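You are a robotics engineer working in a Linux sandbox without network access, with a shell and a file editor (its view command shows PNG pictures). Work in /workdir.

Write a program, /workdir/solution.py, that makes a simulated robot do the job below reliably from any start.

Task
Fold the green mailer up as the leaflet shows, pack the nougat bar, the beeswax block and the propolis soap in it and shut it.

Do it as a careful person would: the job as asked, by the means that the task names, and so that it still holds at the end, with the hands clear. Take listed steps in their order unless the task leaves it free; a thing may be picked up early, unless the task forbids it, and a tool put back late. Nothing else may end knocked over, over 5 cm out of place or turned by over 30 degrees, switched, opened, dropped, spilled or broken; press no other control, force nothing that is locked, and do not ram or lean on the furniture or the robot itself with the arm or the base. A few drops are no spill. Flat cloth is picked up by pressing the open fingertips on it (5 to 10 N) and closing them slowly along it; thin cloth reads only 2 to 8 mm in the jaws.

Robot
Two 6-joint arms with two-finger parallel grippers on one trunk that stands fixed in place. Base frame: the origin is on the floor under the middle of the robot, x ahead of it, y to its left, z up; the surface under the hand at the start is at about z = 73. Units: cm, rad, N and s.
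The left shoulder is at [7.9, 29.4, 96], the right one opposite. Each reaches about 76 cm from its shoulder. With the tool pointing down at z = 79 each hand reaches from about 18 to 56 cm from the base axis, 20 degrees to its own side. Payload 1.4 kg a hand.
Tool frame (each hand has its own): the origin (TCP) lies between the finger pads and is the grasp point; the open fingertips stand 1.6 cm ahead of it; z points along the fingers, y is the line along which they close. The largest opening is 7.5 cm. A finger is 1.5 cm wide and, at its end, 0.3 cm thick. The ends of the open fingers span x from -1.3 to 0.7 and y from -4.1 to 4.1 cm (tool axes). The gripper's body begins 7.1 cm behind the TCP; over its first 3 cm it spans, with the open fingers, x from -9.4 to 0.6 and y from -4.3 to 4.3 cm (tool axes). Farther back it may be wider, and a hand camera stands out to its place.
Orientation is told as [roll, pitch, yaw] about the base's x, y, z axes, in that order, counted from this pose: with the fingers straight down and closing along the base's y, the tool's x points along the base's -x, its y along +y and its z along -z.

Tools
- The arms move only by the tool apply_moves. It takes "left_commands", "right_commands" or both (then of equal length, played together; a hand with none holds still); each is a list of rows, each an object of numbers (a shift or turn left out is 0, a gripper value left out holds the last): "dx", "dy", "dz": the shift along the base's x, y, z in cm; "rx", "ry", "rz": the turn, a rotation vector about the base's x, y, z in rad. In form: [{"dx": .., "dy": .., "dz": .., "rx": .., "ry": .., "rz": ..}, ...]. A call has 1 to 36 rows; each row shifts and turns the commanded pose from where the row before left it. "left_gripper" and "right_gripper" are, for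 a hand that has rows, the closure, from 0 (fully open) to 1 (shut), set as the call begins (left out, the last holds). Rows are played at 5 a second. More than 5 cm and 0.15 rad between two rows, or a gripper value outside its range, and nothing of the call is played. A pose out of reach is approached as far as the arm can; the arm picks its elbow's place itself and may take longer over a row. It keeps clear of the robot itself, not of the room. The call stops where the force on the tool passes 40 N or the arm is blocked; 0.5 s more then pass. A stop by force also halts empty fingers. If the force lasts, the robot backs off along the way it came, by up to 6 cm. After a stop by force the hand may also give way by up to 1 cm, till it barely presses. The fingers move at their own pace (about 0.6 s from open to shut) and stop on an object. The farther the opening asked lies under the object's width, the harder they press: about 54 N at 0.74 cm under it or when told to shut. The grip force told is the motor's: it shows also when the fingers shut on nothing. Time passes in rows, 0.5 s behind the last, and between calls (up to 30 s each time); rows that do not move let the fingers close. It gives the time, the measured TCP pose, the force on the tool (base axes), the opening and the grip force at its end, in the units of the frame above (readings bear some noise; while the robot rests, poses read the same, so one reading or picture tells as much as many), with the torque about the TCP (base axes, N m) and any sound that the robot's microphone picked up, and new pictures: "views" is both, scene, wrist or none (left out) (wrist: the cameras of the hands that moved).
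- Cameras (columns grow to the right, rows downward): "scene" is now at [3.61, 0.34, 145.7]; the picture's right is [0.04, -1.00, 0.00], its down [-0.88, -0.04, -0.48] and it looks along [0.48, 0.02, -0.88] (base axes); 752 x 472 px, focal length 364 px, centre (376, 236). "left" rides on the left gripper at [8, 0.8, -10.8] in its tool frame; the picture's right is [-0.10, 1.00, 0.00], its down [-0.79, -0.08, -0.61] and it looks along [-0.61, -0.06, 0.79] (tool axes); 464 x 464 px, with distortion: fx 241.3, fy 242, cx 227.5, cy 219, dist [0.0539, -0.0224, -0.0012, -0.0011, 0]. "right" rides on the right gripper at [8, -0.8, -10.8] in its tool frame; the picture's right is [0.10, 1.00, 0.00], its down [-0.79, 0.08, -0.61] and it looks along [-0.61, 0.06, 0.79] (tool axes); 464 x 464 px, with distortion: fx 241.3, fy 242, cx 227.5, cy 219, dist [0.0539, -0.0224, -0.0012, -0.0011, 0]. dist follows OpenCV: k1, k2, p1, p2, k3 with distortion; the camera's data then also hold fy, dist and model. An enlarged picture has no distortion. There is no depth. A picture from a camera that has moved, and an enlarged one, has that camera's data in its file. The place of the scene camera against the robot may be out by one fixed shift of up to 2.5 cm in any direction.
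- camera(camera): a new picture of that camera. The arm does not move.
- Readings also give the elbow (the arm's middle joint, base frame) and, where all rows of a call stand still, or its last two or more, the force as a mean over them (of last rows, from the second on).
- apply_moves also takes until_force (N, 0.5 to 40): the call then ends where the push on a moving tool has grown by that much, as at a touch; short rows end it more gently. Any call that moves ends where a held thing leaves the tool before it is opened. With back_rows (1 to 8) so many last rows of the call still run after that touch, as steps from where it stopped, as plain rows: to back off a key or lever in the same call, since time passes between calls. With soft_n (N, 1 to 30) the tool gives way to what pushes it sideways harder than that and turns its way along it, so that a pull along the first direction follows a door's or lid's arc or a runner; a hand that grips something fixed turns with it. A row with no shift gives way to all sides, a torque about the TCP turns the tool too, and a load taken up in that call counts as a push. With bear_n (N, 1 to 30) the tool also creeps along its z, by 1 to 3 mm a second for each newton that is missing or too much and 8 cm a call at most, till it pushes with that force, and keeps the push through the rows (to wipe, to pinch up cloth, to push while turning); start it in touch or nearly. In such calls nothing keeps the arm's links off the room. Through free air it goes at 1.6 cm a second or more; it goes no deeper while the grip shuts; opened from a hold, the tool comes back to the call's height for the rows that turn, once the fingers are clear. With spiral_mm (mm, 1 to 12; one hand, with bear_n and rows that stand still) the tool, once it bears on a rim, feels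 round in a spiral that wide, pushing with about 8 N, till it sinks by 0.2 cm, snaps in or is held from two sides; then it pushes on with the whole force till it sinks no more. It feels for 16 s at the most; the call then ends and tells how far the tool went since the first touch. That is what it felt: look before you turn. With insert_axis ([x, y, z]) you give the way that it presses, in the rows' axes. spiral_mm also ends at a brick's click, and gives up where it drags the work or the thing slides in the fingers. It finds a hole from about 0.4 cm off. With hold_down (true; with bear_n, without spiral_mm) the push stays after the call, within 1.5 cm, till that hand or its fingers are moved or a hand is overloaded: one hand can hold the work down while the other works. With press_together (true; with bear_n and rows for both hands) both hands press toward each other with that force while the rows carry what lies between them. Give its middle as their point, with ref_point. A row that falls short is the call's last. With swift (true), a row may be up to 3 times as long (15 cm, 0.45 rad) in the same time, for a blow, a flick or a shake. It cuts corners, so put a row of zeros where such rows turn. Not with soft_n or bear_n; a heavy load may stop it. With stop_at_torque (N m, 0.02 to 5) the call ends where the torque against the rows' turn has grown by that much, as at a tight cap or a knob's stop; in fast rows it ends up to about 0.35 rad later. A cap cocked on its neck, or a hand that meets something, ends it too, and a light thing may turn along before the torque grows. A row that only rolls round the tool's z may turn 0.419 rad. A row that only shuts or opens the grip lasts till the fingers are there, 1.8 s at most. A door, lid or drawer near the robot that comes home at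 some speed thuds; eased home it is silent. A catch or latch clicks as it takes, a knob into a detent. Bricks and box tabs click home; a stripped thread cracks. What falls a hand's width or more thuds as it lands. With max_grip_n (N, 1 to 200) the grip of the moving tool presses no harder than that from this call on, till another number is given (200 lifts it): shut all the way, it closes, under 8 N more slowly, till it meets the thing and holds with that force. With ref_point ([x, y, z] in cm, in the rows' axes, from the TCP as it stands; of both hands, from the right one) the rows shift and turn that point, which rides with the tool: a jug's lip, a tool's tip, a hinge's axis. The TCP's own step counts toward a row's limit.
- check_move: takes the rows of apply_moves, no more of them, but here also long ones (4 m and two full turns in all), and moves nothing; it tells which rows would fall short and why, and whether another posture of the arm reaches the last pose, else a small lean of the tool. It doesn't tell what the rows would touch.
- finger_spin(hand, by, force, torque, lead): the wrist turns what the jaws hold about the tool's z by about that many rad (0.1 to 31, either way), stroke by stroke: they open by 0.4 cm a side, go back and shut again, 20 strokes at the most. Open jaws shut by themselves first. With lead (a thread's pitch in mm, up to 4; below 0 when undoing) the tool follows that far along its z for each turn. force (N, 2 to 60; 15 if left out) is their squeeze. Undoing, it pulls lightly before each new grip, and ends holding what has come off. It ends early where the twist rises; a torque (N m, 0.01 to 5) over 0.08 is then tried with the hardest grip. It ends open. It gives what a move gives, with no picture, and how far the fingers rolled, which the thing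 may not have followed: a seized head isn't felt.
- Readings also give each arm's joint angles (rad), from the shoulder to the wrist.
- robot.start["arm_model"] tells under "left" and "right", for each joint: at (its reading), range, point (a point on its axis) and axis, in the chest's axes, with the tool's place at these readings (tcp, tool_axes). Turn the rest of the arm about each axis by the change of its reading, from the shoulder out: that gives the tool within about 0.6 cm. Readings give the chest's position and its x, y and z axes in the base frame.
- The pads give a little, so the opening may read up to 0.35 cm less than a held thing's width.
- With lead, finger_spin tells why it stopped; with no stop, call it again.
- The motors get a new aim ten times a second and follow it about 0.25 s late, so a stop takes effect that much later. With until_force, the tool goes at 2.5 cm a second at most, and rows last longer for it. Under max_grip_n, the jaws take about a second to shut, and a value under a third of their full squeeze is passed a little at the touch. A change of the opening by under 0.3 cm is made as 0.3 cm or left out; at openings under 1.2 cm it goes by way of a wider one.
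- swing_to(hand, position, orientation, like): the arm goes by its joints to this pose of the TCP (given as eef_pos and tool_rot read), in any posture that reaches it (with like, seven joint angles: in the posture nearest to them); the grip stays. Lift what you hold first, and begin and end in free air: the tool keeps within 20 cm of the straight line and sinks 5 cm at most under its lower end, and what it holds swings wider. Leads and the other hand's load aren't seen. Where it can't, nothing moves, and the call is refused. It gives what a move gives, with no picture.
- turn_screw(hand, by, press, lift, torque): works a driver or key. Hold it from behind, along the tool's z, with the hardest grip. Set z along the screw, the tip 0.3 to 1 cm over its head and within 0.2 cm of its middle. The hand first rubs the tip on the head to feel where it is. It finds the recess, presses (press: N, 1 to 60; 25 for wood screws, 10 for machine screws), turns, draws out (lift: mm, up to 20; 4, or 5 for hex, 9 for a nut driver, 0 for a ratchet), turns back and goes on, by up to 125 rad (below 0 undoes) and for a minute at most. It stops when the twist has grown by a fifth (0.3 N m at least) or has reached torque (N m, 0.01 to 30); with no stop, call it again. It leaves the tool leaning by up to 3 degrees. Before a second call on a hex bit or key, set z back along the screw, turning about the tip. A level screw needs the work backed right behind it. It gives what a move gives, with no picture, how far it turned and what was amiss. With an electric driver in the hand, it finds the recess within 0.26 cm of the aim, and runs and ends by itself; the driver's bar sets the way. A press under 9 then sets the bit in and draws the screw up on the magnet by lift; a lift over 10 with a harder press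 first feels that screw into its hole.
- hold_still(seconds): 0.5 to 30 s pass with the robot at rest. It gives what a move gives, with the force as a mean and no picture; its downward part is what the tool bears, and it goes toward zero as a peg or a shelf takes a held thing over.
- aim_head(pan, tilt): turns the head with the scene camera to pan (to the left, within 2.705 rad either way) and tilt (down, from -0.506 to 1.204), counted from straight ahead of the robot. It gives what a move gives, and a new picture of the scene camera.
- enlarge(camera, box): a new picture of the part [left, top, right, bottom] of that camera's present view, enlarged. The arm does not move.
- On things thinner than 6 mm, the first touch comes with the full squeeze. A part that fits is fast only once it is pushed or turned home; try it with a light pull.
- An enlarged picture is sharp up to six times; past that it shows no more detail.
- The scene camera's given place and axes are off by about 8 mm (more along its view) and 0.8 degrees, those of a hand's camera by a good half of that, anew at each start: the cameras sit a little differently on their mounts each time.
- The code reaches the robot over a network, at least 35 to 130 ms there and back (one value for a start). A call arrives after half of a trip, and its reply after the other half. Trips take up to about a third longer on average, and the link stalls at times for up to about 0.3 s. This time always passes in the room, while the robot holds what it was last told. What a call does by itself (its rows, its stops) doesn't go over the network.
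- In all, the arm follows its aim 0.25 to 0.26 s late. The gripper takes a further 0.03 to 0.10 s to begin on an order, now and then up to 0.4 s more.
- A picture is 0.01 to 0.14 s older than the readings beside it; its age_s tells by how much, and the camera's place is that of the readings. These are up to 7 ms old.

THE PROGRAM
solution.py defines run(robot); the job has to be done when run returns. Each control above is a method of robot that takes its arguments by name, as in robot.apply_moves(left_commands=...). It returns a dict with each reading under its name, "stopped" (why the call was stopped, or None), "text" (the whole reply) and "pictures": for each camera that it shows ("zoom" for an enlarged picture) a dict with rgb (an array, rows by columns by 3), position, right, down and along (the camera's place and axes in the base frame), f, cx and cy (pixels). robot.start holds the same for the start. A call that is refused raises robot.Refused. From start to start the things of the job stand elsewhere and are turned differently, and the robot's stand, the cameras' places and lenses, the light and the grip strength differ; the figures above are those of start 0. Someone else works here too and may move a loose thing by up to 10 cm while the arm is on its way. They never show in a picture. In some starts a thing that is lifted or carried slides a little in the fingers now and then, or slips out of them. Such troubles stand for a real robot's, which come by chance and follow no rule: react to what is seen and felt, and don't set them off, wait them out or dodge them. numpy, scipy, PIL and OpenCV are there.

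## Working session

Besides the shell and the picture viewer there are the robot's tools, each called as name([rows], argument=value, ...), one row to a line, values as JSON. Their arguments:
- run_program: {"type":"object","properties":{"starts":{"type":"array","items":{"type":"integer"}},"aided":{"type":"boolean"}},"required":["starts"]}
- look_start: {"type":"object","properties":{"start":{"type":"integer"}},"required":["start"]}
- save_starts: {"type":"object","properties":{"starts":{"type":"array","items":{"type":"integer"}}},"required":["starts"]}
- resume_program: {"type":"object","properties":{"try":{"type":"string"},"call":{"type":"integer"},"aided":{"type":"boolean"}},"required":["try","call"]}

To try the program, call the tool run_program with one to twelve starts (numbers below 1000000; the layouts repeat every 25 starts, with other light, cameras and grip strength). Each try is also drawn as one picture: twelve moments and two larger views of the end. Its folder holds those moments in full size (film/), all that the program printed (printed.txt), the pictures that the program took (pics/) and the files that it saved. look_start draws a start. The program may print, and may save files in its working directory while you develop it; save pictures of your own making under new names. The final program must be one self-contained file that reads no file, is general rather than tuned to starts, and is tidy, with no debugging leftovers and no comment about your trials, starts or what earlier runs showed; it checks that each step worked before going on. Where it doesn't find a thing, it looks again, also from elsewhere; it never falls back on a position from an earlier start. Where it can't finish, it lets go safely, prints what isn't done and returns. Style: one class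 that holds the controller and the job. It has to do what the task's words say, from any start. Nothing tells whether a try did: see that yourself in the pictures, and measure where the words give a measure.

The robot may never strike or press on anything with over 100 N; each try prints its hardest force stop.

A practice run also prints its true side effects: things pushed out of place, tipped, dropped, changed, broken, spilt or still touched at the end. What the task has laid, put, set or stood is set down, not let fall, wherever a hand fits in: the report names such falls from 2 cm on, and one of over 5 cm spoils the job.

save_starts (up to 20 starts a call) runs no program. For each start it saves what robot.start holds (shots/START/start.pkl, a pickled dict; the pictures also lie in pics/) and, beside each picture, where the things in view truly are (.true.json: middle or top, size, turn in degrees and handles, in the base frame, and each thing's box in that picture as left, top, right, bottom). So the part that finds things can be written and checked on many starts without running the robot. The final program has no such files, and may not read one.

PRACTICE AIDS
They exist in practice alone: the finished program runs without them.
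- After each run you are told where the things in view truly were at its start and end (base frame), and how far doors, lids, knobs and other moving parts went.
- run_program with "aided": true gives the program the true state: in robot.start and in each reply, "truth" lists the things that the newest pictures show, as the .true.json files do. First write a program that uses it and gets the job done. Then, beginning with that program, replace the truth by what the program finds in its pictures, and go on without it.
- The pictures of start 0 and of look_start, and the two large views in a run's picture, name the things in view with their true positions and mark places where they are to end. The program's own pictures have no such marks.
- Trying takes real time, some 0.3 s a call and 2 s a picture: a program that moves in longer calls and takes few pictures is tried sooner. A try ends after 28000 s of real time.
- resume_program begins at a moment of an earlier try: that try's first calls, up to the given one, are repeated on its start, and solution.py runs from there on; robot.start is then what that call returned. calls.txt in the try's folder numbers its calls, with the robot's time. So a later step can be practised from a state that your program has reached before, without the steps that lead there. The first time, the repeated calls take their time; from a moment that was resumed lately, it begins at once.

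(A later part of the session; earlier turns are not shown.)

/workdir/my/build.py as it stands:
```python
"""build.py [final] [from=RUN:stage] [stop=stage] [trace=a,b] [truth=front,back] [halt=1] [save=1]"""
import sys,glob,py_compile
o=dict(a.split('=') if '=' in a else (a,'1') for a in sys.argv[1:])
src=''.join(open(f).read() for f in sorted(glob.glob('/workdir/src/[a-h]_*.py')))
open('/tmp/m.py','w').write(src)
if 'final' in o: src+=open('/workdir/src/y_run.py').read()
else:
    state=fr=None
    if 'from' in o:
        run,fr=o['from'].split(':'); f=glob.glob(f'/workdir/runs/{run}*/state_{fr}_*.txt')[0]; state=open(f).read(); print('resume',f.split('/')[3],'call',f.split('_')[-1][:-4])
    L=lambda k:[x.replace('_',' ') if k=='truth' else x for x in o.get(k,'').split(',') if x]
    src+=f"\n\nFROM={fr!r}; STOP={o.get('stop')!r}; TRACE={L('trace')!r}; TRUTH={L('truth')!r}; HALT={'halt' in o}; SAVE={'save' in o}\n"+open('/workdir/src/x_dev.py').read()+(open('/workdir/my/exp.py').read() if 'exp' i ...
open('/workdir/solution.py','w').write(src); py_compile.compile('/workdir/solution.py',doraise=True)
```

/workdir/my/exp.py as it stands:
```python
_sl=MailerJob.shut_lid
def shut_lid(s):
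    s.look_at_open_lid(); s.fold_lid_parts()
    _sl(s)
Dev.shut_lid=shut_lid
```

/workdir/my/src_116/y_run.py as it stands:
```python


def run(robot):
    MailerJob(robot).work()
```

resume_program(try="161_start300", call=442, aided=true)

```text
start 300: the program ran to its end; ended at 801 s after 86 calls; force stops 0; side effects: none; picture: runs/162_start300/film.png
truly, at the start (base frame, cm): green mailer middle [33.2, 1.4, 73.1], turned -114.0 degrees; nougat bar middle [45.2, 22.1, 73.8], turned -7.0 degrees; green mailer inside top [33.6, 1.3, 73.3], turned -114.0 degrees; beeswax block middle [60.1, 24.6, 73.8], turned -47.0 degrees; propolis soap middle [29.1, -28.7, 73.9], turned -76.0 degrees; green mailer right outer wall middle [28.9, -8.4, 73.1], turned to -0.0 degrees (shut 90.0, open 0.0); green mailer right back ear middle [35.5, -10.5, 73.1], turned to 0.0 degrees (shut 90.0, open 0.0); green mailer right wall top middle [27.8, -10.9, 73.1], turned to -0.0 degrees (shut 90.0, open 0.0); green mailer right inner wall middle [26.7, -13.3, 73.1], turned to 0.0 degrees (shut 90.0, open 0.0); green mailer right front ear middle [22.9, -4.9, 73.1], turned to -0.0 degrees (shut 90.0, open 0.0); green mailer right lid wing middle [42.4, -12.4, 73.1], turned to 0.0 degrees (shut 90.0, open 0.0); green mailer back wall middle [39.7, -1.4, 73.1], turned to -0.0 degrees (shut 90.0, open 0.0); green mailer front wall middle [26.8, 4.3, 73.1], turned to 0.0 degrees (shut 90.0, open 0.0); green mailer lid middle [46.0, -4.2, 73.1], turned to -0.0 degrees (shut 90.0, open 0.0); green mailer tuck flap middle [51.9, -6.8, 73.1], turned to -0.0 degrees (shut 90.0, open 0.0); green mailer left back ear middle [43.5, 7.8, 73.1], turned to 0.0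 degrees (shut 90.0, open 0.0)
truly, at the end (base frame, cm): green mailer middle [40.3, 0.1, 73.1], turned -86.0 degrees; green mailer right wall top middle [40.9, -7.9, 77.9], turned to 93.1 degrees (shut 90.0, open 0.0); green mailer left wall top middle [39.7, 8.1, 77.9], turned to 94.3 degrees (shut 90.0, open 0.0); green mailer right front ear middle [38.2, -8.1, 75.4], turned to 89.3 degrees (shut 90.0, open 0.0); green mailer right outer wall middle [40.9, -8.2, 75.6], turned to 89.4 degrees (shut 90.0, open 0.0); green mailer left outer wall middle [39.6, 8.4, 75.6], turned to 89.4 degrees (shut 90.0, open 0.0); green mailer left front ear middle [37.0, 7.9, 75.4], turned to 89.3 degrees (shut 90.0, open 0.0); green mailer right inner wall middle [40.9, -7.5, 75.6], turned to 86.1 degrees (shut 90.0, open 0.0); green mailer left inner wall middle [39.7, 7.7, 75.6], turned to 84.8 degrees (shut 90.0, open 0.0); green mailer right lid wing middle [40.9, -7.1, 76.0], turned to 88.6 degrees (shut 90.0, open 0.0); green mailer left lid wing middle [39.8, 7.3, 76.0], turned to 88.6 degrees (shut 90.0, open 0.0); green mailer lid middle [40.3, 0.1, 77.7], turned to 91.5 degrees (shut 90.0, open 0.0); green mailer front wall middle [35.6, -0.3, 75.5], turned to 89.2 degrees (shut 90.0, open 0.0); green mailer tuck flap middle [35.9, -0.3, 75.5], turned to 87.9 degrees (shut 90.0, open 0.0); green mailer back wall middle [44.9, 0.4, 75.6], turned to 91.3 degrees (shut 90.0, open 0.0); leaflet middle [69.1, -12.5, 86.3], turned -92.0 degrees
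truly, parts that move: green mailer right outer wall turns from 90 (shut) to 0 (open) degrees: -0 at the start, -0 to 92.4 on the way, 89.4 at the end; green mailer right back ear turns from 90 (shut) to 0 (open) degrees: 0 at the start, -12.6 to 143.5 on the way, 89.4 at the end; green mailer right wall top turns from 90 (shut) to 0 (open) degrees: -0 at the start, -0 to 94.5 on the way, 93.1 at the end; green mailer right inner wall turns from 90 (shut) to 0 (open) degrees: 0 at the start, 0 to 110.4 on the way, 86.1 at the end; green mailer right front ear turns from 90 (shut) to 0 (open) degrees: -0 at the start, -11.6 to 140.1 on the way, 89.3 at the end; green mailer right lid wing turns from 90 (shut) to 0 (open) degrees: 0 at the start, -1 to 141.3 on the way, 88.6 at the end; green mailer back wall turns from 90 (shut) to 0 (open) degrees: -0 at the start, -0 to 141.4 on the way, 91.3 at the end; green mailer front wall turns from 90 (shut) to 0 (open) degrees: 0 at the start, 0 to 141 on the way, 89.2 at the end
```

```bash
cd /workdir && cut -c1-150 runs/162_start300/log.txt | head -30
```

```text
== shut_lid call 442 t 0
 L443 shut_lid:2060 [41.3,-0.0,-90.9] 0.98 d[0.1,-0.0,-0.9] L=-9 T=47 Lw=68/67 Rw=70/69
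 L453 bring:1303 [39.7,-0.2,-90.2] 0.99 d[0.1,0.0,-0.2]
 L455 fold_lid_parts:1659 [39.7,-0.2,-90.2] 0.99 d[0.1,0.0,-0.2]
 L481 fold_lid_parts:1687 [40.7,0.2,-88.3] 0.98 d[0.1,-0.1,-0.3] L=-9 T=56 Lw=62/62 Rw=72/71
 L483 lower_lid:1737 [40.7,0.2,-88.3] 0.98 d[0.1,-0.1,-0.3]
  side 0.97 d[0.7,0.2,-1.3] L=41/40
 L490 lower_lid:1744 [40.0,-0.1,-87.6] 0.96 d[0.0,-0.1,-0.6]
 L510 look_at_lid:1710 [40.3,-0.1,-86.0] 0.98 d[0.0,-0.2,0.0] L=32
  side 0.99 d[0.0,-0.2,0.0] L=87 T=84
 L514 look_at_lid:1713 [40.3,0.1,-86.0] 0.99 d[0.0,-0.0,0.0] T(84/92)
 L520 look_at_lid:1710 [40.4,0.0,-86.0] 0.98 d[0.1,-0.1,0.0] L=32
  side 0.99 d[0.1,-0.1,0.0] L=88 T=85
 L524 look_at_lid:1713 [40.3,0.1,-86.0] 0.99 d[-0.0,-0.0,0.0]
 G525 in_box:1570 nou None  [43.3,0.6,74.1] 
 G526 in_box:1570 bee None  [39.3,3.9,74.1] 
 G527 in_box:1570 pro None  [39.3,-3.0,74.2] 
END 527 799.4 0
L=92 Lfe=89 Lo=89 Lt=94 Li=85 Lw=89 Rfe=89 Ro=89 Rt=93 Ri=86 Rw=89
```

```bash
cd /workdir && echo > my/exp.py; python my/build.py; cp solution.py /tmp/dev_163.py
```

```text
(no output)
```

run_program(starts=[320,324,304,307,310,311,312,313], aided=true)

```text
start 320: the program ran to its end; ended at 751 s after 495 calls; force stops 0; side effects: none; picture: runs/163_start320/film.png
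truly, at the start (base frame, cm): green mailer middle [34.7, -4.5, 73.1], turned 108.0 degrees; nougat bar middle [33.4, 24.3, 73.8], turned -1.0 degrees; green mailer inside top [34.3, -4.6, 73.3], turned 108.0 degrees; beeswax block middle [20.4, 16.8, 73.8], turned 143.0 degrees; propolis soap middle [41.5, -29.5, 73.9], turned -54.0 degrees; green mailer right inner wall middle [29.7, 10.8, 73.1], turned to 0.0 degrees (shut 90.0, open 0.0); green mailer right wall top middle [30.5, 8.3, 73.1], turned to 0.0 degrees (shut 90.0, open 0.0); green mailer right back ear middle [25.0, 2.8, 73.1], turned to 0.0 degrees (shut 90.0, open 0.0); green mailer right outer wall middle [31.3, 5.7, 73.1], turned to -0.0 degrees (shut 90.0, open 0.0); green mailer left back ear middle [31.2, -16.1, 73.1], turned to 0.0 degrees (shut 90.0, open 0.0); green mailer left lid wing middle [24.2, -17.3, 73.1], turned to 0.0 degrees (shut 90.0, open 0.0); green mailer left outer wall middle [38.0, -14.7, 73.1], turned to -0.0 degrees (shut 90.0, open 0.0); green mailer right lid wing middle [18.6, -0.4, 73.1], turned to 0.0 degrees (shut 90.0, open 0.0); green mailer back wall middle [28.0, -6.7, 73.1], turned to -0.0 degrees (shut 90.0, open 0.0); green mailer left wall top middle [38.9, -17.3, 73.1], turned to -0.0 degrees (shut 90.0, open 0.0); green mailer lid middle [21.4, -8.9, 73.1], turned to -0.0 degrees (shut 90.0, open 0.0)
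truly, at the end (base frame, cm): green mailer middle [39.3, -0.3, 73.1], turned -85.0 degrees; green mailer inside top [39.7, -0.3, 73.3], turned -85.0 degrees; green mailer right wall top middle [40.0, -8.3, 77.9], turned to 93.6 degrees (shut 90.0, open 0.0); green mailer left wall top middle [38.5, 7.7, 77.9], turned to 94.8 degrees (shut 90.0, open 0.0); green mailer right outer wall middle [40.1, -8.6, 75.6], turned to 89.4 degrees (shut 90.0, open 0.0); green mailer right front ear middle [37.3, -8.6, 75.4], turned to 89.3 degrees (shut 90.0, open 0.0); green mailer left outer wall middle [38.5, 8.0, 75.6], turned to 89.4 degrees (shut 90.0, open 0.0); green mailer right inner wall middle [40.0, -7.9, 75.6], turned to 85.6 degrees (shut 90.0, open 0.0); green mailer right lid wing middle [40.0, -7.5, 76.0], turned to 88.6 degrees (shut 90.0, open 0.0); green mailer left inner wall middle [38.6, 7.3, 75.6], turned to 84.3 degrees (shut 90.0, open 0.0); green mailer left front ear middle [35.8, 7.4, 75.4], turned to 89.3 degrees (shut 90.0, open 0.0); green mailer left lid wing middle [38.7, 6.9, 76.1], turned to 88.6 degrees (shut 90.0, open 0.0); green mailer lid middle [39.3, -0.3, 77.7], turned to 91.5 degrees (shut 90.0, open 0.0); green mailer tuck flap middle [34.9, -0.8, 75.5], turned to 87.9 degrees (shut 90.0, open 0.0); green mailer front wall middle [34.6, -0.8, 75.5], turned to 89.3 degrees (shut 90.0, open 0.0); green mailer back wall middle [43.8, 0.1, 75.6], turned to 91.2 degrees (shut 90.0, open 0.0)
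truly, parts that move: green mailer right inner wall turns from 90 (shut) to 0 (open) degrees: 0 at the start, 0 to 109.7 on the way, 85.6 at the end; green mailer right wall top turns from 90 (shut) to 0 (open) degrees: 0 at the start, 0 to 94.4 on the way, 93.6 at the end; green mailer right back ear turns from 90 (shut) to 0 (open) degrees: 0 at the start, -8.9 to 132.1 on the way, 87.9 at the end; green mailer right outer wall turns from 90 (shut) to 0 (open) degrees: -0 at the start, -0 to 92.7 on the way, 89.4 at the end; green mailer left back ear turns from 90 (shut) to 0 (open) degrees: 0 at the start, -7.3 to 130.8 on the way, 89.3 at the end; green mailer left lid wing turns from 90 (shut) to 0 (open) degrees: 0 at the start, -5.2 to 133.7 on the way, 88.6 at the end; green mailer left outer wall turns from 90 (shut) to 0 (open) degrees: -0 at the start, -0 to 90.6 on the way, 89.4 at the end; green mailer right lid wing turns from 90 (shut) to 0 (open) degrees: 0 at the start, -1.7 to 140.4 on the way, 88.6 at the end

start 324: the program ran to its end; ended at 132 s after 175 calls; force stops 0; side effects: none; picture: runs/163_start324/film.png
truly, at the start (base frame, cm): green mailer middle [33.4, -1.7, 73.1], turned -111.0 degrees; nougat bar middle [32.3, 23.6, 73.8], turned -120.0 degrees; green mailer inside top [33.7, -1.9, 73.3], turned -111.0 degrees; beeswax block middle [20.9, 15.3, 73.8], turned -113.0 degrees; propolis soap middle [30.1, -31.7, 73.9], turned -99.0 degrees; green mailer left inner wall middle [39.1, 13.4, 73.1], turned to 0.0 degrees (shut 90.0, open 0.0); green mailer left wall top middle [38.2, 10.9, 73.1], turned to -0.0 degrees (shut 90.0, open 0.0); green mailer left outer wall middle [37.2, 8.3, 73.1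], turned to -0.0 degrees (shut 90.0, open 0.0); green mailer left front ear middle [30.5, 10.1, 73.1], turned to -0.0 degrees (shut 90.0, open 0.0); green mailer right front ear middle [23.3, -8.5, 73.1], turned to -0.0 degrees (shut 90.0, open 0.0); green mailer right outer wall middle [29.5, -11.7, 73.1], turned to -0.0 degrees (shut 90.0, open 0.0); green mailer left back ear middle [43.4, 5.1, 73.1], turned to 0.0 degrees (shut 90.0, open 0.0); green mailer right wall top middle [28.5, -14.3, 73.1], turned to -0.0 degrees (shut 90.0, open 0.0); green mailer right inner wall middle [27.6, -16.8, 73.1], turned to 0.0 degrees (shut 90.0, open 0.0); green mailer front wall middle [26.8, 0.8, 73.1], turned to 0.0 degrees (shut 90.0, open 0.0); green mailer right back ear middle [36.2, -13.5, 73.1], turned to 0.0 degrees (shut 90.0, open 0.0)
truly, at the end (base frame, cm): green mailer middle [33.4, -1.7, 73.1], turned -111.0 degrees; nougat bar middle [40.3, 37.6, 73.8], turned 166.0 degrees; green mailer inside top [33.7, -1.9, 73.3], turned -111.0 degrees; beeswax block middle [20.9, 15.3, 73.8], turned -113.0 degrees; propolis soap middle [40.4, -36.3, 73.9], turned -164.0 degrees; green mailer right lid wing middle [43.2, -15.0, 73.1], turned to 0.0 degrees (shut 90.0, open 0.0); green mailer right back ear middle [36.2, -13.5, 73.1], turned to 0.0 degrees (shut 90.0, open 0.0); green mailer right inner wall middle [27.6, -16.8, 73.1], turned to 0.0 degrees (shut 90.0, open 0.0); green mailer left inner wall middle [39.1, 13.4, 73.1], turned to 0.0 degrees (shut 90.0, open 0.0); green mailer right wall top middle [28.5, -14.3, 73.1], turned to -0.0 degrees (shut 90.0, open 0.0); green mailer left wall top middle [38.2, 10.9, 73.1], turned to -0.0 degrees (shut 90.0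, open 0.0); green mailer right outer wall middle [29.5, -11.7, 73.1], turned to -0.0 degrees (shut 90.0, open 0.0); green mailer left front ear middle [30.5, 10.1, 73.1], turned to -0.0 degrees (shut 90.0, open 0.0); green mailer left outer wall middle [37.2, 8.3, 73.1], turned to -0.0 degrees (shut 90.0, open 0.0); green mailer lid middle [46.4, -6.7, 73.1], turned to -0.0 degrees (shut 90.0, open 0.0); green mailer back wall middle [39.9, -4.2, 73.1], turned to -0.0 degrees (shut 90.0, open 0.0)
truly, parts that move: green mailer left inner wall turns from 90 (shut) to 0 (open) degrees: 0 at the start, 0 to 0 on the way, 0 at the end; green mailer left wall top turns from 90 (shut) to 0 (open) degrees: -0 at the start, -0 to -0 on the way, -0 at the end; green mailer left outer wall turns from 90 (shut) to 0 (open) degrees: -0 at the start, -0 to -0 on the way, -0 at the end; green mailer left front ear turns from 90 (shut) to 0 (open) degrees: -0 at the start, -0 to -0 on the way, -0 at the end; green mailer right front ear turns from 90 (shut) to 0 (open) degrees: -0 at the start, -0 to -0 on the way, -0 at the end; green mailer right outer wall turns from 90 (shut) to 0 (open) degrees: -0 at the start, -0 to -0 on the way, -0 at the end; green mailer left back ear turns from 90 (shut) to 0 (open) degrees: 0 at the start, 0 to 0 on the way, 0 at the end; green mailer right wall top turns from 90 (shut) to 0 (open) degrees: -0 at the start, -0 to -0 on the way, -0 at the end
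trying again: a move was stopped (stopped in row 18 (left hand): the arm was blocked (arm near the robot's body); the commanded pose is now the measured one)
trying again: the beeswax block is out of reach
trying again: the beeswax block is out of reach
trying again: the beeswax block is out of reach
trying again: the beeswax block is out of reach
stopped: a step did not work after several tries; not done: fold the mailer, pack the nougat bar, pack the beeswax block, pack the propolis soap, shut the mailer

start 304: the program ran to its end; ended at 733 s after 473 calls; force stops 0; side effects: none; picture: runs/163_start304/film.png
truly, at the start (base frame, cm): green mailer middle [45.9, -2.7, 73.1], turned 117.0 degrees; nougat bar middle [44.2, 19.8, 73.8], turned -15.0 degrees; green mailer inside top [45.5, -2.9, 73.3], turned 117.0 degrees; beeswax block middle [31.6, 18.8, 73.8], turned -82.0 degrees; propolis soap middle [59.1, -31.2, 73.9], turned -105.0 degrees; green mailer lid middle [33.4, -9.0, 73.1], turned to -0.0 degrees (shut 90.0, open 0.0); green mailer right inner wall middle [38.6, 11.7, 73.1], turned to 0.0 degrees (shut 90.0, open 0.0); green mailer tuck flap middle [27.6, -11.9, 73.1], turned to -0.0 degrees (shut 90.0, open 0.0); green mailer right wall top middle [39.8, 9.3, 73.1], turned to -0.0 degrees (shut 90.0, open 0.0); green mailer right lid wing middle [29.4, -1.1, 73.1], turned to 0.0 degrees (shut 90.0, open 0.0); green mailer back wall middle [39.5, -5.9, 73.1], turned to -0.0 degrees (shut 90.0, open 0.0); green mailer right outer wall middle [41.0, 6.9, 73.1], turned to -0.0 degrees (shut 90.0, open 0.0); green mailer left lid wing middle [37.4, -17.0, 73.1], turned to 0.0 degrees (shut 90.0, open 0.0); green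 mailer right back ear middle [35.2, 3.1, 73.1], turned to 0.0 degrees (shut 90.0, open 0.0); green mailer right front ear middle [47.5, 9.3, 73.1], turned to -0.0 degrees (shut 90.0, open 0.0); green mailer left back ear middle [44.2, -14.7, 73.1], turned to 0.0 degrees (shut 90.0, open 0.0)
truly, at the end (base frame, cm): green mailer middle [36.8, 0.1, 73.1], turned -89.0 degrees; green mailer inside top [37.2, 0.1, 73.3], turned -89.0 degrees; green mailer left wall top middle [36.6, 8.1, 77.9], turned to 94.1 degrees (shut 90.0, open 0.0); green mailer right wall top middle [37.0, -7.9, 77.9], turned to 92.9 degrees (shut 90.0, open 0.0); green mailer left outer wall middle [36.6, 8.5, 75.6], turned to 89.4 degrees (shut 90.0, open 0.0); green mailer right outer wall middle [37.0, -8.2, 75.6], turned to 89.4 degrees (shut 90.0, open 0.0); green mailer left front ear middle [33.9, 8.1, 75.4], turned to 89.3 degrees (shut 90.0, open 0.0); green mailer left inner wall middle [36.6, 7.7, 75.6], turned to 85.0 degrees (shut 90.0, open 0.0); green mailer left lid wing middle [36.7, 7.4, 76.0], turned to 88.6 degrees (shut 90.0, open 0.0); green mailer right front ear middle [34.3, -8.0, 75.4], turned to 89.3 degrees (shut 90.0, open 0.0); green mailer right inner wall middle [37.0, -7.5, 75.6], turned to 86.3 degrees (shut 90.0, open 0.0); green mailer right lid wing middle [37.0, -7.1, 76.0], turned to 88.6 degrees (shut 90.0, open 0.0); green mailer lid middle [36.8, 0.1, 77.7], turned to 91.5 degrees (shut 90.0, open 0.0); green mailer back wall middle [41.4, 0.2, 75.6], turned to 91.4 degrees (shut 90.0, open 0.0); green mailer front wall middle [32.1, 0.0, 75.5], turned to 89.1 degrees (shut 90.0, open 0.0); green mailer tuck flap middle [32.4, 0.0, 75.4], turned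 to 88.0 degrees (shut 90.0, open 0.0)
truly, parts that move: green mailer lid turns from 90 (shut) to 0 (open) degrees: -0 at the start, -42.6 to 91.5 on the way, 91.5 at the end; green mailer right inner wall turns from 90 (shut) to 0 (open) degrees: 0 at the start, 0 to 109.6 on the way, 86.3 at the end; green mailer tuck flap turns from 90 (shut) to 0 (open) degrees: -0 at the start, -17.4 to 131 on the way, 88 at the end; green mailer right wall top turns from 90 (shut) to 0 (open) degrees: -0 at the start, -0 to 94.5 on the way, 92.9 at the end; green mailer right lid wing turns from 90 (shut) to 0 (open) degrees: 0 at the start, -2 to 142.9 on the way, 88.6 at the end; green mailer back wall turns from 90 (shut) to 0 (open) degrees: -0 at the start, -0 to 140.5 on the way, 91.4 at the end; green mailer right outer wall turns from 90 (shut) to 0 (open) degrees: -0 at the start, -0 to 92.9 on the way, 89.4 at the end; green mailer left lid wing turns from 90 (shut) to 0 (open) degrees: 0 at the start, -2 to 140 on the way, 88.6 at the end

start 307: the program ran to its end; ended at 731 s after 493 calls; force stops 0; side effects: none; picture: runs/163_start307/film.png
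truly, at the start (base frame, cm): green mailer middle [55.6, 11.7, 73.1], turned 114.0 degrees; nougat bar middle [50.1, 41.1, 73.8], turned 12.0 degrees; green mailer inside top [55.2, 11.6, 73.3], turned 114.0 degrees; beeswax block middle [39.9, 31.5, 73.8], turned 146.0 degrees; propolis soap middle [44.3, -8.9, 73.9], turned -162.0 degrees; green mailer tuck flap middle [36.8, 3.5, 73.1], turned to -0.0 degrees (shut 90.0, open 0.0); green mailer right inner wall middle [49.1, 26.5, 73.1], turned to 0.0 degrees (shut 90.0, open 0.0); green mailer left lid wing middle [46.3, -2.0, 73.1], turned to 0.0 degrees (shut 90.0, open 0.0); green mailer lid middle [42.8, 6.1, 73.1], turned to -0.0 degrees (shut 90.0, open 0.0); green mailer right wall top middle [50.2, 24.1, 73.1], turned to -0.0 degrees (shut 90.0, open 0.0); green mailer right back ear middle [45.3, 18.1, 73.1], turned to 0.0 degrees (shut 90.0, open 0.0); green mailer right lid wing middle [39.2, 14.3, 73.1], turned to 0.0 degrees (shut 90.0, open 0.0); green mailer right outer wall middle [51.3, 21.6, 73.1], turned to -0.0 degrees (shut 90.0, open 0.0); green mailer back wall middle [49.1, 8.9, 73.1], turned to -0.0 degrees (shut 90.0, open 0.0); green mailer left back ear middle [53.3, -0.2, 73.1], turned to 0.0 degrees (shut 90.0, open 0.0); green mailer right front ear middle [57.9, 23.6, 73.1], turned to -0.0 degrees (shut 90.0, open 0.0)
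truly, at the end (base frame, cm): green mailer middle [37.6, 0.2, 73.1], turned -95.0 degrees; green mailer inside top [38.0, 0.1, 73.3], turned -95.0 degrees; green mailer right wall top middle [37.0, -7.8, 77.9], turned to 93.0 degrees (shut 90.0, open 0.0); green mailer left wall top middle [38.3, 8.2, 77.9], turned to 94.3 degrees (shut 90.0, open 0.0); green mailer right outer wall middle [37.0, -8.2, 75.6], turned to 89.4 degrees (shut 90.0, open 0.0); green mailer right inner wall middle [37.0, -7.5, 75.6], turned to 86.1 degrees (shut 90.0, open 0.0); green mailer left outer wall middle [38.3, 8.5, 75.6], turned to 89.4 degrees (shut 90.0, open 0.0); green mailer right lid wing middle [37.1, -7.1, 76.0], turned to 88.6 degrees (shut 90.0, open 0.0); green mailer right front ear middle [34.3, -7.6, 75.4], turned to 89.3 degrees (shut 90.0, open 0.0); green mailer left front ear middle [35.6, 8.4, 75.4], turned to 89.3 degrees (shut 90.0, open 0.0); green mailer left inner wall middle [38.2, 7.8, 75.6], turned to 84.8 degrees (shut 90.0, open 0.0); green mailer left lid wing middle [38.3, 7.4, 76.0], turned to 88.6 degrees (shut 90.0, open 0.0); green mailer lid middle [37.7, 0.2, 77.7], turned to 91.5 degrees (shut 90.0, open 0.0); green mailer back wall middle [42.2, -0.2, 75.6], turned to 91.5 degrees (shut 90.0, open 0.0); green mailer front wall middle [33.0, 0.5, 75.5], turned to 89.1 degrees (shut 90.0, open 0.0); green mailer tuck flap middle [33.3, 0.5, 75.4], turned to 88.0 degrees (shut 90.0, open 0.0)
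truly, parts that move: green mailer tuck flap turns from 90 (shut) to 0 (open) degrees: -0 at the start, -15.8 to 120.7 on the way, 88 at the end; green mailer right inner wall turns from 90 (shut) to 0 (open) degrees: 0 at the start, 0 to 110.8 on the way, 86.1 at the end; green mailer left lid wing turns from 90 (shut) to 0 (open) degrees: 0 at the start, -1.6 to 134.3 on the way, 88.6 at the end; green mailer lid turns from 90 (shut) to 0 (open) degrees: -0 at the start, -41.4 to 91.5 on the way, 91.5 at the end; green mailer right wall top turns from 90 (shut) to 0 (open) degrees: -0 at the start, -0 to 94.4 on the way, 93 at the end; green mailer right back ear turns from 90 (shut) to 0 (open) degrees: 0 at the start, -6.9 to 140.4 on the way, 88.2 at the end; green mailer right lid wing turns from 90 (shut) to 0 (open) degrees: 0 at the start, -1.7 to 140.9 on the way, 88.6 at the end; green mailer right outer wall turns from 90 (shut) to 0 (open) degrees: -0 at the start, -0.1 to 92.6 on the way, 89.4 at the end

start 310: the program ran to its end; ended at 773 s after 535 calls; force stops 0; side effects: none; picture: runs/163_start310/film.png
truly, at the start (base frame, cm): green mailer middle [41.4, -1.3, 73.1], turned -98.0 degrees; nougat bar middle [40.6, 29.1, 73.8], turned -138.0 degrees; green mailer inside top [41.8, -1.3, 73.3], turned -98.0 degrees; beeswax block middle [58.7, 29.0, 73.8], turned -22.0 degrees; propolis soap middle [34.1, -27.5, 73.9], turned 160.0 degrees; green mailer right front ear middle [33.2, -10.2, 73.1], turned to -0.0 degrees (shut 90.0, open 0.0); green mailer front wall middle [34.4, -0.3, 73.1], turned to 0.0 degrees (shut 90.0, open 0.0); green mailer right outer wall middle [39.9, -11.9, 73.1], turned to -0.0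 degrees (shut 90.0, open 0.0); green mailer right wall top middle [39.5, -14.6, 73.1], turned to -0.0 degrees (shut 90.0, open 0.0); green mailer right inner wall middle [39.2, -17.2, 73.1], turned to 0.0 degrees (shut 90.0, open 0.0); green mailer right back ear middle [46.9, -12.1, 73.1], turned to 0.0 degrees (shut 90.0, open 0.0); green mailer back wall middle [48.4, -2.2, 73.1], turned to -0.0 degrees (shut 90.0, open 0.0); green mailer left front ear middle [35.9, 9.6, 73.1], turned to -0.0 degrees (shut 90.0, open 0.0); green mailer left outer wall middle [42.9, 9.4, 73.1], turned to -0.0 degrees (shut 90.0, open 0.0); green mailer right lid wing middle [54.0, -12.0, 73.1], turned to 0.0 degrees (shut 90.0, open 0.0); green mailer left wall top middle [43.2, 12.1, 73.1], turned to -0.0 degrees (shut 90.0, open 0.0)
truly, at the end (base frame, cm): green mailer middle [40.0, 1.1, 73.1], turned -91.0 degrees; green mailer left wall top middle [40.1, 9.1, 77.9], turned to 94.0 degrees (shut 90.0, open 0.0); green mailer left outer wall middle [40.1, 9.4, 75.6], turned to 89.4 degrees (shut 90.0, open 0.0); green mailer right wall top middle [39.9, -7.0, 77.9], turned to 92.9 degrees (shut 90.0, open 0.0); green mailer left front ear middle [37.4, 9.1, 75.4], turned to 89.3 degrees (shut 90.0, open 0.0); green mailer left inner wall middle [40.1, 8.7, 75.6], turned to 85.2 degrees (shut 90.0, open 0.0); green mailer left lid wing middle [40.2, 8.3, 76.1], turned to 88.6 degrees (shut 90.0, open 0.0); green mailer right outer wall middle [39.9, -7.3, 75.6], turned to 89.4 degrees (shut 90.0, open 0.0); green mailer right front ear middle [37.2, -6.9, 75.4], turned to 89.3 degrees (shut 90.0, open 0.0); green mailer right inner wall middle [39.9, -6.6, 75.6], turned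 to 86.2 degrees (shut 90.0, open 0.0); green mailer right lid wing middle [40.0, -6.2, 76.0], turned to 88.6 degrees (shut 90.0, open 0.0); green mailer lid middle [40.0, 1.1, 77.7], turned to 91.5 degrees (shut 90.0, open 0.0); green mailer front wall middle [35.3, 1.1, 75.5], turned to 89.4 degrees (shut 90.0, open 0.0); green mailer tuck flap middle [35.6, 1.1, 75.5], turned to 87.9 degrees (shut 90.0, open 0.0); green mailer back wall middle [44.6, 1.0, 75.6], turned to 91.2 degrees (shut 90.0, open 0.0)
truly, parts that move: green mailer right front ear turns from 90 (shut) to 0 (open) degrees: -0 at the start, -9 to 149.6 on the way, 89.3 at the end; green mailer front wall turns from 90 (shut) to 0 (open) degrees: 0 at the start, -0.1 to 139.7 on the way, 89.4 at the end; green mailer right outer wall turns from 90 (shut) to 0 (open) degrees: -0 at the start, -0 to 92.5 on the way, 89.4 at the end; green mailer right wall top turns from 90 (shut) to 0 (open) degrees: -0 at the start, -0 to 94.4 on the way, 92.9 at the end; green mailer right inner wall turns from 90 (shut) to 0 (open) degrees: 0 at the start, 0 to 110.6 on the way, 86.2 at the end; green mailer right back ear turns from 90 (shut) to 0 (open) degrees: 0 at the start, -9.6 to 134.1 on the way, 88 at the end; green mailer back wall turns from 90 (shut) to 0 (open) degrees: -0 at the start, -0 to 138 on the way, 91.2 at the end; green mailer left front ear turns from 90 (shut) to 0 (open) degrees: -0 at the start, -9 to 143.3 on the way, 89.3 at the end
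trying again: a move was stopped (stopped in row 6 (right hand): the held thing left the tool; the commanded pose is now the measured one)

start 311: the program ran to its end; ended at 683 s after 467 calls; force stops 0; side effects: none; picture: runs/163_start311/film.png
truly, at the start (base frame, cm): green mailer middle [34.9, -1.8, 73.1], turned -116.0 degrees; nougat bar middle [31.6, 40.8, 73.8], turned -143.0 degrees; green mailer inside top [35.3, -2.0, 73.3], turned -116.0 degrees; beeswax block middle [23.9, 26.4, 73.8], turned -142.0 degrees; propolis soap middle [37.1, -26.1, 73.9], turned -17.0 degrees; green mailer left inner wall middle [42.0, 12.7, 73.1], turned to 0.0 degrees (shut 90.0, open 0.0); green mailer left wall top middle [40.8, 10.3, 73.1], turned to -0.0 degrees (shut 90.0, open 0.0); green mailer left front ear middle [33.1, 10.2, 73.1], turned to -0.0 degrees (shut 90.0, open 0.0); green mailer left outer wall middle [39.6, 7.9, 73.1], turned to -0.0 degrees (shut 90.0, open 0.0); green mailer front wall middle [28.6, 1.3, 73.1], turned to 0.0 degrees (shut 90.0, open 0.0); green mailer right front ear middle [24.3, -7.7, 73.1], turned to -0.0 degrees (shut 90.0, open 0.0); green mailer right outer wall middle [30.2, -11.4, 73.1], turned to -0.0 degrees (shut 90.0, open 0.0); green mailer right wall top middle [28.9, -13.9, 73.1], turned to -0.0 degrees (shut 90.0, open 0.0); green mailer left back ear middle [45.5, 4.1, 73.1], turned to 0.0 degrees (shut 90.0, open 0.0); green mailer right inner wall middle [27.8, -16.3, 73.1], turned to 0.0 degrees (shut 90.0, open 0.0); green mailer back wall middle [41.2, -4.9, 73.1], turned to -0.0 degrees (shut 90.0, open 0.0)
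truly, at the end (base frame, cm): green mailer middle [39.4, 0.7, 73.1], turned -87.0 degrees; green mailer left wall top middle [38.9, 8.8, 77.9], turned to 94.2 degrees (shut 90.0, open 0.0); green mailer left outer wall middle [38.9, 9.1, 75.6], turned to 89.4 degrees (shut 90.0, open 0.0); green mailer right wall top middle [39.8, -7.3, 77.9], turned to 93.2 degrees (shut 90.0, open 0.0); green mailer left front ear middle [36.2, 8.6, 75.4], turned to 89.4 degrees (shut 90.0, open 0.0); green mailer left inner wall middle [38.9, 8.4, 75.6], turned to 84.9 degrees (shut 90.0, open 0.0); green mailer left lid wing middle [39.0, 8.0, 76.2], turned to 88.5 degrees (shut 90.0, open 0.0); green mailer right outer wall middle [39.8, -7.6, 75.6], turned to 89.4 degrees (shut 90.0, open 0.0); green mailer right front ear middle [37.1, -7.4, 75.4], turned to 89.3 degrees (shut 90.0, open 0.0); green mailer right inner wall middle [39.8, -6.9, 75.6], turned to 86.0 degrees (shut 90.0, open 0.0); green mailer right lid wing middle [39.8, -6.5, 76.2], turned to 88.5 degrees (shut 90.0, open 0.0); green mailer lid middle [39.4, 0.8, 77.9], turned to 90.3 degrees (shut 90.0, open 0.0); green mailer tuck flap middle [35.0, 0.5, 75.7], turned to 89.2 degrees (shut 90.0, open 0.0); green mailer front wall middle [34.7, 0.5, 75.5], turned to 89.7 degrees (shut 90.0, open 0.0); green mailer back wall middle [44.0, 1.0, 75.6], turned to 90.8 degrees (shut 90.0, open 0.0); leaflet middle [73.9, 10.0, 86.3], turned -94.0 degrees
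truly, parts that move: green mailer left inner wall turns from 90 (shut) to 0 (open) degrees: 0 at the start, 0 to 112.4 on the way, 84.9 at the end; green mailer left wall top turns from 90 (shut) to 0 (open) degrees: -0 at the start, -0 to 99.5 on the way, 94.2 at the end; green mailer left front ear turns from 90 (shut) to 0 (open) degrees: -0 at the start, -14.7 to 138.9 on the way, 89.4 at the end; green mailer left outer wall turns from 90 (shut) to 0 (open) degrees: -0 at the start, -0 to 90.6 on the way, 89.4 at the end; green mailer front wall turns from 90 (shut) to 0 (open) degrees: 0 at the start, 0 to 142.3 on the way, 89.7 at the end; green mailer right front ear turns from 90 (shut) to 0 (open) degrees: -0 at the start, -14.7 to 142.1 on the way, 89.3 at the end; green mailer right outer wall turns from 90 (shut) to 0 (open) degrees: -0 at the start, -0 to 92.4 on the way, 89.4 at the end; green mailer right wall top turns from 90 (shut) to 0 (open) degrees: -0 at the start, -0 to 94.6 on the way, 93.2 at the end

start 312: the program ran to its end; ended at 772 s after 531 calls; force stops 0; side effects: none; picture: runs/163_start312/film.png
truly, at the start (base frame, cm): green mailer middle [37.1, -4.5, 73.1], turned -70.0 degrees; nougat bar middle [45.1, 19.5, 73.8], turned -27.0 degrees; green mailer inside top [37.5, -4.4, 73.3], turned -70.0 degrees; beeswax block middle [32.7, 28.7, 73.8], turned -93.0 degrees; propolis soap middle [51.4, -26.0, 73.9], turned -44.0 degrees; green mailer right front ear middle [34.0, -16.2, 73.1], turned to -0.0 degrees (shut 90.0, open 0.0); green mailer front wall middle [30.5, -6.9, 73.1], turned to 0.0 degrees (shut 90.0, open 0.0); green mailer right outer wall middle [40.8, -14.6, 73.1], turned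 to -0.0 degrees (shut 90.0, open 0.0); green mailer left inner wall middle [31.6, 10.7, 73.1], turned to 0.0 degrees (shut 90.0, open 0.0); green mailer right wall top middle [41.7, -17.2, 73.1], turned to -0.0 degrees (shut 90.0, open 0.0); green mailer left wall top middle [32.5, 8.2, 73.1], turned to -0.0 degrees (shut 90.0, open 0.0); green mailer right inner wall middle [42.6, -19.7, 73.1], turned to 0.0 degrees (shut 90.0, open 0.0); green mailer left outer wall middle [33.4, 5.6, 73.1], turned to -0.0 degrees (shut 90.0, open 0.0); green mailer left front ear middle [27.2, 2.5, 73.1], turned to -0.0 degrees (shut 90.0, open 0.0); green mailer left back ear middle [40.2, 7.2, 73.1], turned to 0.0 degrees (shut 90.0, open 0.0); green mailer right back ear middle [47.0, -11.5, 73.1], turned to 0.0 degrees (shut 90.0, open 0.0)
truly, at the end (base frame, cm): green mailer middle [39.5, 0.9, 73.1], turned -96.0 degrees; nougat bar middle [40.4, 49.4, 73.8], turned -15.0 degrees; green mailer inside top [39.9, 0.9, 73.3], turned -96.0 degrees; beeswax block middle [40.7, 37.1, 73.8], turned -14.0 degrees; propolis soap middle [41.1, -36.6, 73.9], turned 15.0 degrees; green mailer right lid wing middle [44.5, -8.5, 82.3], turned to -0.4 degrees (shut 90.0, open 0.0); green mailer left wall top middle [40.4, 8.9, 78.0], turned to 90.5 degrees (shut 90.0, open 0.0); green mailer left lid wing middle [46.4, 9.1, 82.3], turned to -1.5 degrees (shut 90.0, open 0.0); green mailer right wall top middle [38.7, -7.1, 78.0], turned to 82.3 degrees (shut 90.0, open 0.0); green mailer left front ear middle [37.7, 9.2, 75.4], turned to 89.3 degrees (shut 90.0, open 0.0); green mailer left outer wall middle [40.4, 9.2, 75.6], turned to 89.4 degrees (shut 90.0, open 0.0); green mailer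 left inner wall middle [40.3, 8.5, 75.6], turned to 88.6 degrees (shut 90.0, open 0.0); green mailer right outer wall middle [38.7, -7.4, 75.6], turned to 89.4 degrees (shut 90.0, open 0.0); green mailer right inner wall middle [38.7, -6.7, 75.7], turned to 96.7 degrees (shut 90.0, open 0.0); green mailer left back ear middle [43.0, 8.6, 75.4], turned to 89.3 degrees (shut 90.0, open 0.0); green mailer tuck flap middle [47.1, 0.1, 88.6], turned to 1.1 degrees (shut 90.0, open 0.0)
truly, parts that move: green mailer right front ear turns from 90 (shut) to 0 (open) degrees: -0 at the start, -11.3 to 138.8 on the way, 89.4 at the end; green mailer front wall turns from 90 (shut) to 0 (open) degrees: 0 at the start, 0 to 140.7 on the way, 90 at the end; green mailer right outer wall turns from 90 (shut) to 0 (open) degrees: -0 at the start, -0 to 92.7 on the way, 89.4 at the end; green mailer left inner wall turns from 90 (shut) to 0 (open) degrees: 0 at the start, 0 to 107.7 on the way, 88.6 at the end; green mailer right wall top turns from 90 (shut) to 0 (open) degrees: -0 at the start, -0 to 94.6 on the way, 82.3 at the end; green mailer left wall top turns from 90 (shut) to 0 (open) degrees: -0 at the start, -0 to 99.4 on the way, 90.5 at the end; green mailer right inner wall turns from 90 (shut) to 0 (open) degrees: 0 at the start, 0 to 109.8 on the way, 96.7 at the end; green mailer left outer wall turns from 90 (shut) to 0 (open) degrees: -0 at the start, -0 to 90.6 on the way, 89.4 at the end
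trying again: the left side wall did not click
trying again: the left side wall did not click
trying again: the left side wall did not click
trying again: the left side wall did not click
trying again: the left side wall did not click
stopped: a step did not work after several tries; not done: fold the mailer, pack the nougat bar, pack the beeswax block, pack the propolis soap, shut the mailer

start 313: the program ran to its end; ended at 797 s after 528 calls; force stops 0; side effects: none; picture: runs/163_start313/film.png
truly, at the start (base frame, cm): green mailer middle [43.2, 10.4, 73.1], turned -35.0 degrees; nougat bar middle [28.1, 44.3, 73.8], turned 53.0 degrees; green mailer inside top [43.4, 10.7, 73.3], turned -35.0 degrees; beeswax block middle [25.1, 29.2, 73.8], turned -50.0 degrees; propolis soap middle [31.7, -4.0, 73.9], turned -171.0 degrees; green mailer left front ear middle [31.1, 10.4, 73.1], turned to -0.0 degrees (shut 90.0, open 0.0); green mailer front wall middle [39.2, 4.6, 73.1], turned to 0.0 degrees (shut 90.0, open 0.0); green mailer left outer wall middle [34.4, 16.5, 73.1], turned to -0.0 degrees (shut 90.0, open 0.0); green mailer left inner wall middle [29.9, 19.6, 73.1], turned to 0.0 degrees (shut 90.0, open 0.0); green mailer left wall top middle [32.1, 18.1, 73.1], turned to -0.0 degrees (shut 90.0, open 0.0); green mailer left back ear middle [39.0, 21.7, 73.1], turned to 0.0 degrees (shut 90.0, open 0.0); green mailer left lid wing middle [43.9, 27.0, 73.1], turned to 0.0 degrees (shut 90.0, open 0.0); green mailer right front ear middle [47.5, -1.0, 73.1], turned to -0.0 degrees (shut 90.0, open 0.0); green mailer back wall middle [47.2, 16.2, 73.1], turned to -0.0 degrees (shut 90.0, open 0.0); green mailer right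 outer wall middle [52.0, 4.3, 73.1], turned to -0.0 degrees (shut 90.0, open 0.0); green mailer lid middle [51.2, 21.9, 73.1], turned to -0.0 degrees (shut 90.0, open 0.0)
truly, at the end (base frame, cm): green mailer middle [36.7, 0.6, 73.1], turned -97.0 degrees; green mailer left wall top middle [37.7, 8.6, 77.9], turned to 94.2 degrees (shut 90.0, open 0.0); green mailer left outer wall middle [37.8, 8.9, 75.6], turned to 89.4 degrees (shut 90.0, open 0.0); green mailer left front ear middle [35.0, 8.9, 75.4], turned to 89.3 degrees (shut 90.0, open 0.0); green mailer right wall top middle [35.7, -7.4, 77.9], turned to 93.5 degrees (shut 90.0, open 0.0); green mailer left lid wing middle [37.6, 7.8, 76.2], turned to 88.5 degrees (shut 90.0, open 0.0); green mailer left inner wall middle [37.7, 8.2, 75.6], turned to 84.9 degrees (shut 90.0, open 0.0); green mailer right outer wall middle [35.6, -7.7, 75.6], turned to 89.4 degrees (shut 90.0, open 0.0); green mailer right inner wall middle [35.7, -7.0, 75.6], turned to 85.6 degrees (shut 90.0, open 0.0); green mailer right lid wing middle [35.8, -6.6, 76.2], turned to 88.5 degrees (shut 90.0, open 0.0); green mailer right front ear middle [33.0, -7.0, 75.4], turned to 89.3 degrees (shut 90.0, open 0.0); green mailer lid middle [36.8, 0.6, 77.9], turned to 89.6 degrees (shut 90.0, open 0.0); green mailer tuck flap middle [32.3, 1.1, 75.8], turned to 89.9 degrees (shut 90.0, open 0.0); green mailer front wall middle [32.1, 1.2, 75.5], turned to 89.3 degrees (shut 90.0, open 0.0); green mailer back wall middle [41.3, 0.0, 75.6], turned to 91.2 degrees (shut 90.0, open 0.0); leaflet middle [73.3, 4.3, 86.3], turned -93.0 degrees
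truly, parts that move: green mailer left front ear turns from 90 (shut) to 0 (open) degrees: -0 at the start, -10.1 to 142.9 on the way, 89.3 at the end; green mailer front wall turns from 90 (shut) to 0 (open) degrees: 0 at the start, 0 to 140.3 on the way, 89.3 at the end; green mailer left outer wall turns from 90 (shut) to 0 (open) degrees: -0 at the start, -0 to 90.6 on the way, 89.4 at the end; green mailer left inner wall turns from 90 (shut) to 0 (open) degrees: 0 at the start, 0 to 111.3 on the way, 84.9 at the end; green mailer left wall top turns from 90 (shut) to 0 (open) degrees: -0 at the start, -0 to 99.6 on the way, 94.2 at the end; green mailer left back ear turns from 90 (shut) to 0 (open) degrees: 0 at the start, -11.5 to 130.7 on the way, 89.3 at the end; green mailer left lid wing turns from 90 (shut) to 0 (open) degrees: 0 at the start, -2.4 to 141.8 on the way, 88.5 at the end; green mailer right front ear turns from 90 (shut) to 0 (open) degrees: -0 at the start, -10.1 to 136.2 on the way, 89.3 at the end
```

```bash
cd /workdir && python my/sum.py 163 6
```

```text
# 163_start304 END 472 730.7 0 L=92 Lt=94 Rt=93 r90.6/90.9 ! p90.2/90.6 ! p90.0/90.1
# 163_start307 END 492 728.9 0 L=92 Lt=94 Rt=93 r90.5/90.5 ! p90.3/90.4 ! p90.0/90.0
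# 163_start310 END 534 770.9 0 L=92 Lt=94 Rt=93 r90.6/90.1 ! p90.3/90.0 ! p90.0/88.9
   pack_goods@391 LET GO 437 (' ((right hand): the held thing left the tool; the commanded pose is
# 163_start311 END 466 681.4 0 L=90 Lt=94 Rt=93 r90.7/- ! p90.5/89.6 ! p90.2/88.9
# 163_start312 END 530 771.8 5 T=1 Lt=90 Rt=82 r90.7/90.1 ! p90.4/89.5 p90.0/89.1 ! p90.1/89.2 p90.0/89.5 p90.0/89.5 p90.0/89.6 p90.0/89.6 p90.1/89.6 p90.1/89.7 p90.0/89.7 p90.0/89.7
   lock_sides@248 LET GO 351 ('the left side wall did not click')
    LET GO 524 ('a step did not work after several tries')
# 163_start313 END 527 794.8 0 L=90 T=90 Lt=94 Rt=94 r91.1/- ! p90.9/89.9 ! p90.4/88.9
# 163_start320 END 494 749.0 0 L=92 Lt=95 Rt=94 r91.1/90.4 ! p90.8/90.1 ! p90.0/89.0
# 163_start324 END 174 131.5 5 L=-0 Lt=-0 Rt=-0 
   clear_table@27 STOP 67 approach:955 (left hand): the arm was blocked (arm near the robot's body
    LET GO 69 (" ((left hand): the arm was blocked (arm near the robot's body); the 
    LET GO 92 ('the beeswax block is out of reach')
    LET GO 168 ('a step did not work after several tries')
```

```bash
cd /workdir; awk '/== lock_sides/{f=1} f' runs/163_start312/log.txt | cut -c1-140 | sed -n 8,26p; echo; awk '/== clear_table/{f=1} f' runs/163_start324/log.txt | cut -c1-170 | head -16
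```

```text
  WALLS 302 righted F=90.7 B=90.1 Rt=70.4 t 1
  heard click push_tab_home:1491
  WALLS 311 pushed F=90.4 B=89.5 Rt=88.9 t 0
 L317 look_at_sides:1539 [41.1,-0.3,-86.6] 0.99 d[-0.9,-0.3,-0.6] F=91 B=89 L=-15 Lfe(74/84) Lbe(66/82) Lo=31/32
 L321 lock_side:1506 [41.2,0.0,-86.5] 0.99 d[-0.7,-0.2,-0.5] Lfe(74/84) Lbe(66/82)
  WALLS 333 rolled F=90.2 B=89.3 Rt=89.0 t 0
  WALLS 343 pushed F=90.0 B=89.1 Rt=87.7 t 0
  heard click lock_side:1520
  WALLS 350 pushed F=90.1 B=89.2 Rt=87.6 t 0
 LET GO 351 Failure('the left side wall did not click')
 L358 look_at_sides:1539 [40.7,-0.0,-87.7] 0.98 d[-0.8,-0.3,0.3] F=91/90 B=88 L=-14/-16 Lfe(70/89) Lbe(70/89) Lo=86/89 Lt(40/92) Li(55/87)
 L362 lock_side:1506 [40.7,0.1,-87.9] 0.98 d[-0.8,-0.3,-0.9] Lfe(70/89) Lbe(70/89) Lt(40/92) Li(55/87)
  WALLS 376 rolled F=90.1 B=89.4 Rt=87.5 t 0
  WALLS 386 pushed F=90.0 B=89.5 Rt=86.1 t 0
  WALLS 393 pushed F=90.0 B=89.5 Rt=86.1 t 0
 LET GO 394 Failure('the left side wall did not click')
 L401 look_at_sides:1539 [40.3,0.0,-89.3] 0.99 d[-0.9,-0.3,-0.3] F=91/90 B=89 L=-14/-15 Lfe(70/89) Lo=86/89 Lt(40/90) Li(55/89)
 L405 lock_side:1506 [40.4,0.2,-89.5] 0.98 d[-0.7,-0.3,-0.5] Lfe(70/89) Lt(40/90) Li(55/89)
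  WALLS 417 rolled F=90.0 B=89.5 Rt=86.0 t 0

== clear_table call 27 t 27.8
 G28 locate_good:891 nou [32.3,23.1,60.0]  d[0.0,-0.5,0.0] 
 G29 locate_good:891 bee [20.8,14.9,71.0]  d[-0.1,-0.4,4.0] 
 G30 locate_good:891 pro [29.7,-32.4,259.0]  d[-0.4,-0.7,-2.0] 
 G33 approach:957 pro [29.5,-32.2,261.0]  d[-0.6,-0.5,0.0] 
 G45 approach:957 nou [32.0,22.9,60.0]  d[-0.3,-0.7,0.0] 
  STOP 67 approach:955 stopped in row 18 (left hand): the arm was blocked (arm near the robot's body); the commanded pose is now the measured one []
 LET GO 69 Failure("a move was stopped (stopped in row 18 (left hand): the arm was blocked (arm near the robot's body); the commanded pose is now the measured one)")
  DESYNC 75 let_go:1874 left [0.17,2.87]
 G76 locate_good:891 bee [20.8,15.0,71.0]  d[-0.1,-0.3,4.0] 
 LET GO 92 Failure('the beeswax block is out of reach')
  DESYNC 96 let_go:1874 left [0.06,3.09]
 G99 locate_good:891 bee [20.8,15.0,71.0]  d[-0.1,-0.3,4.0] 
 LET GO 115 Failure('the beeswax block is out of reach')
  DESYNC 119 let_go:1874 left [0.05,2.97]
 G122 locate_good:891 bee [20.8,14.9,71.0]  d[-0.1,-0.4,4.0] 
```

```bash
cd /workdir && sed -n '60,84p' runs/163_start324/calls.txt | cut -c1-200
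```

```text
60 70.7 s check_move
61 70.8 s check_move
62 70.9 s check_move
63 70.9 s check_move
64 71.0 s check_move
65 71.1 s check_move
66 71.2 s check_move
67 75.3 s apply_moves
68 76.1 s swing_to
69 76.8 s swing_to
70 78.2 s apply_moves
71 79.4 s apply_moves
72 80.4 s apply_moves
73 81.8 s apply_moves
74 83.2 s apply_moves
75 87.0 s apply_moves
76 87.0 s camera
77 88.0 s check_move
78 88.0 s check_move
79 88.1 s check_move
80 88.2 s check_move
81 88.2 s check_move
82 88.3 s check_move
83 88.4 s check_move
84 88.5 s check_move
```

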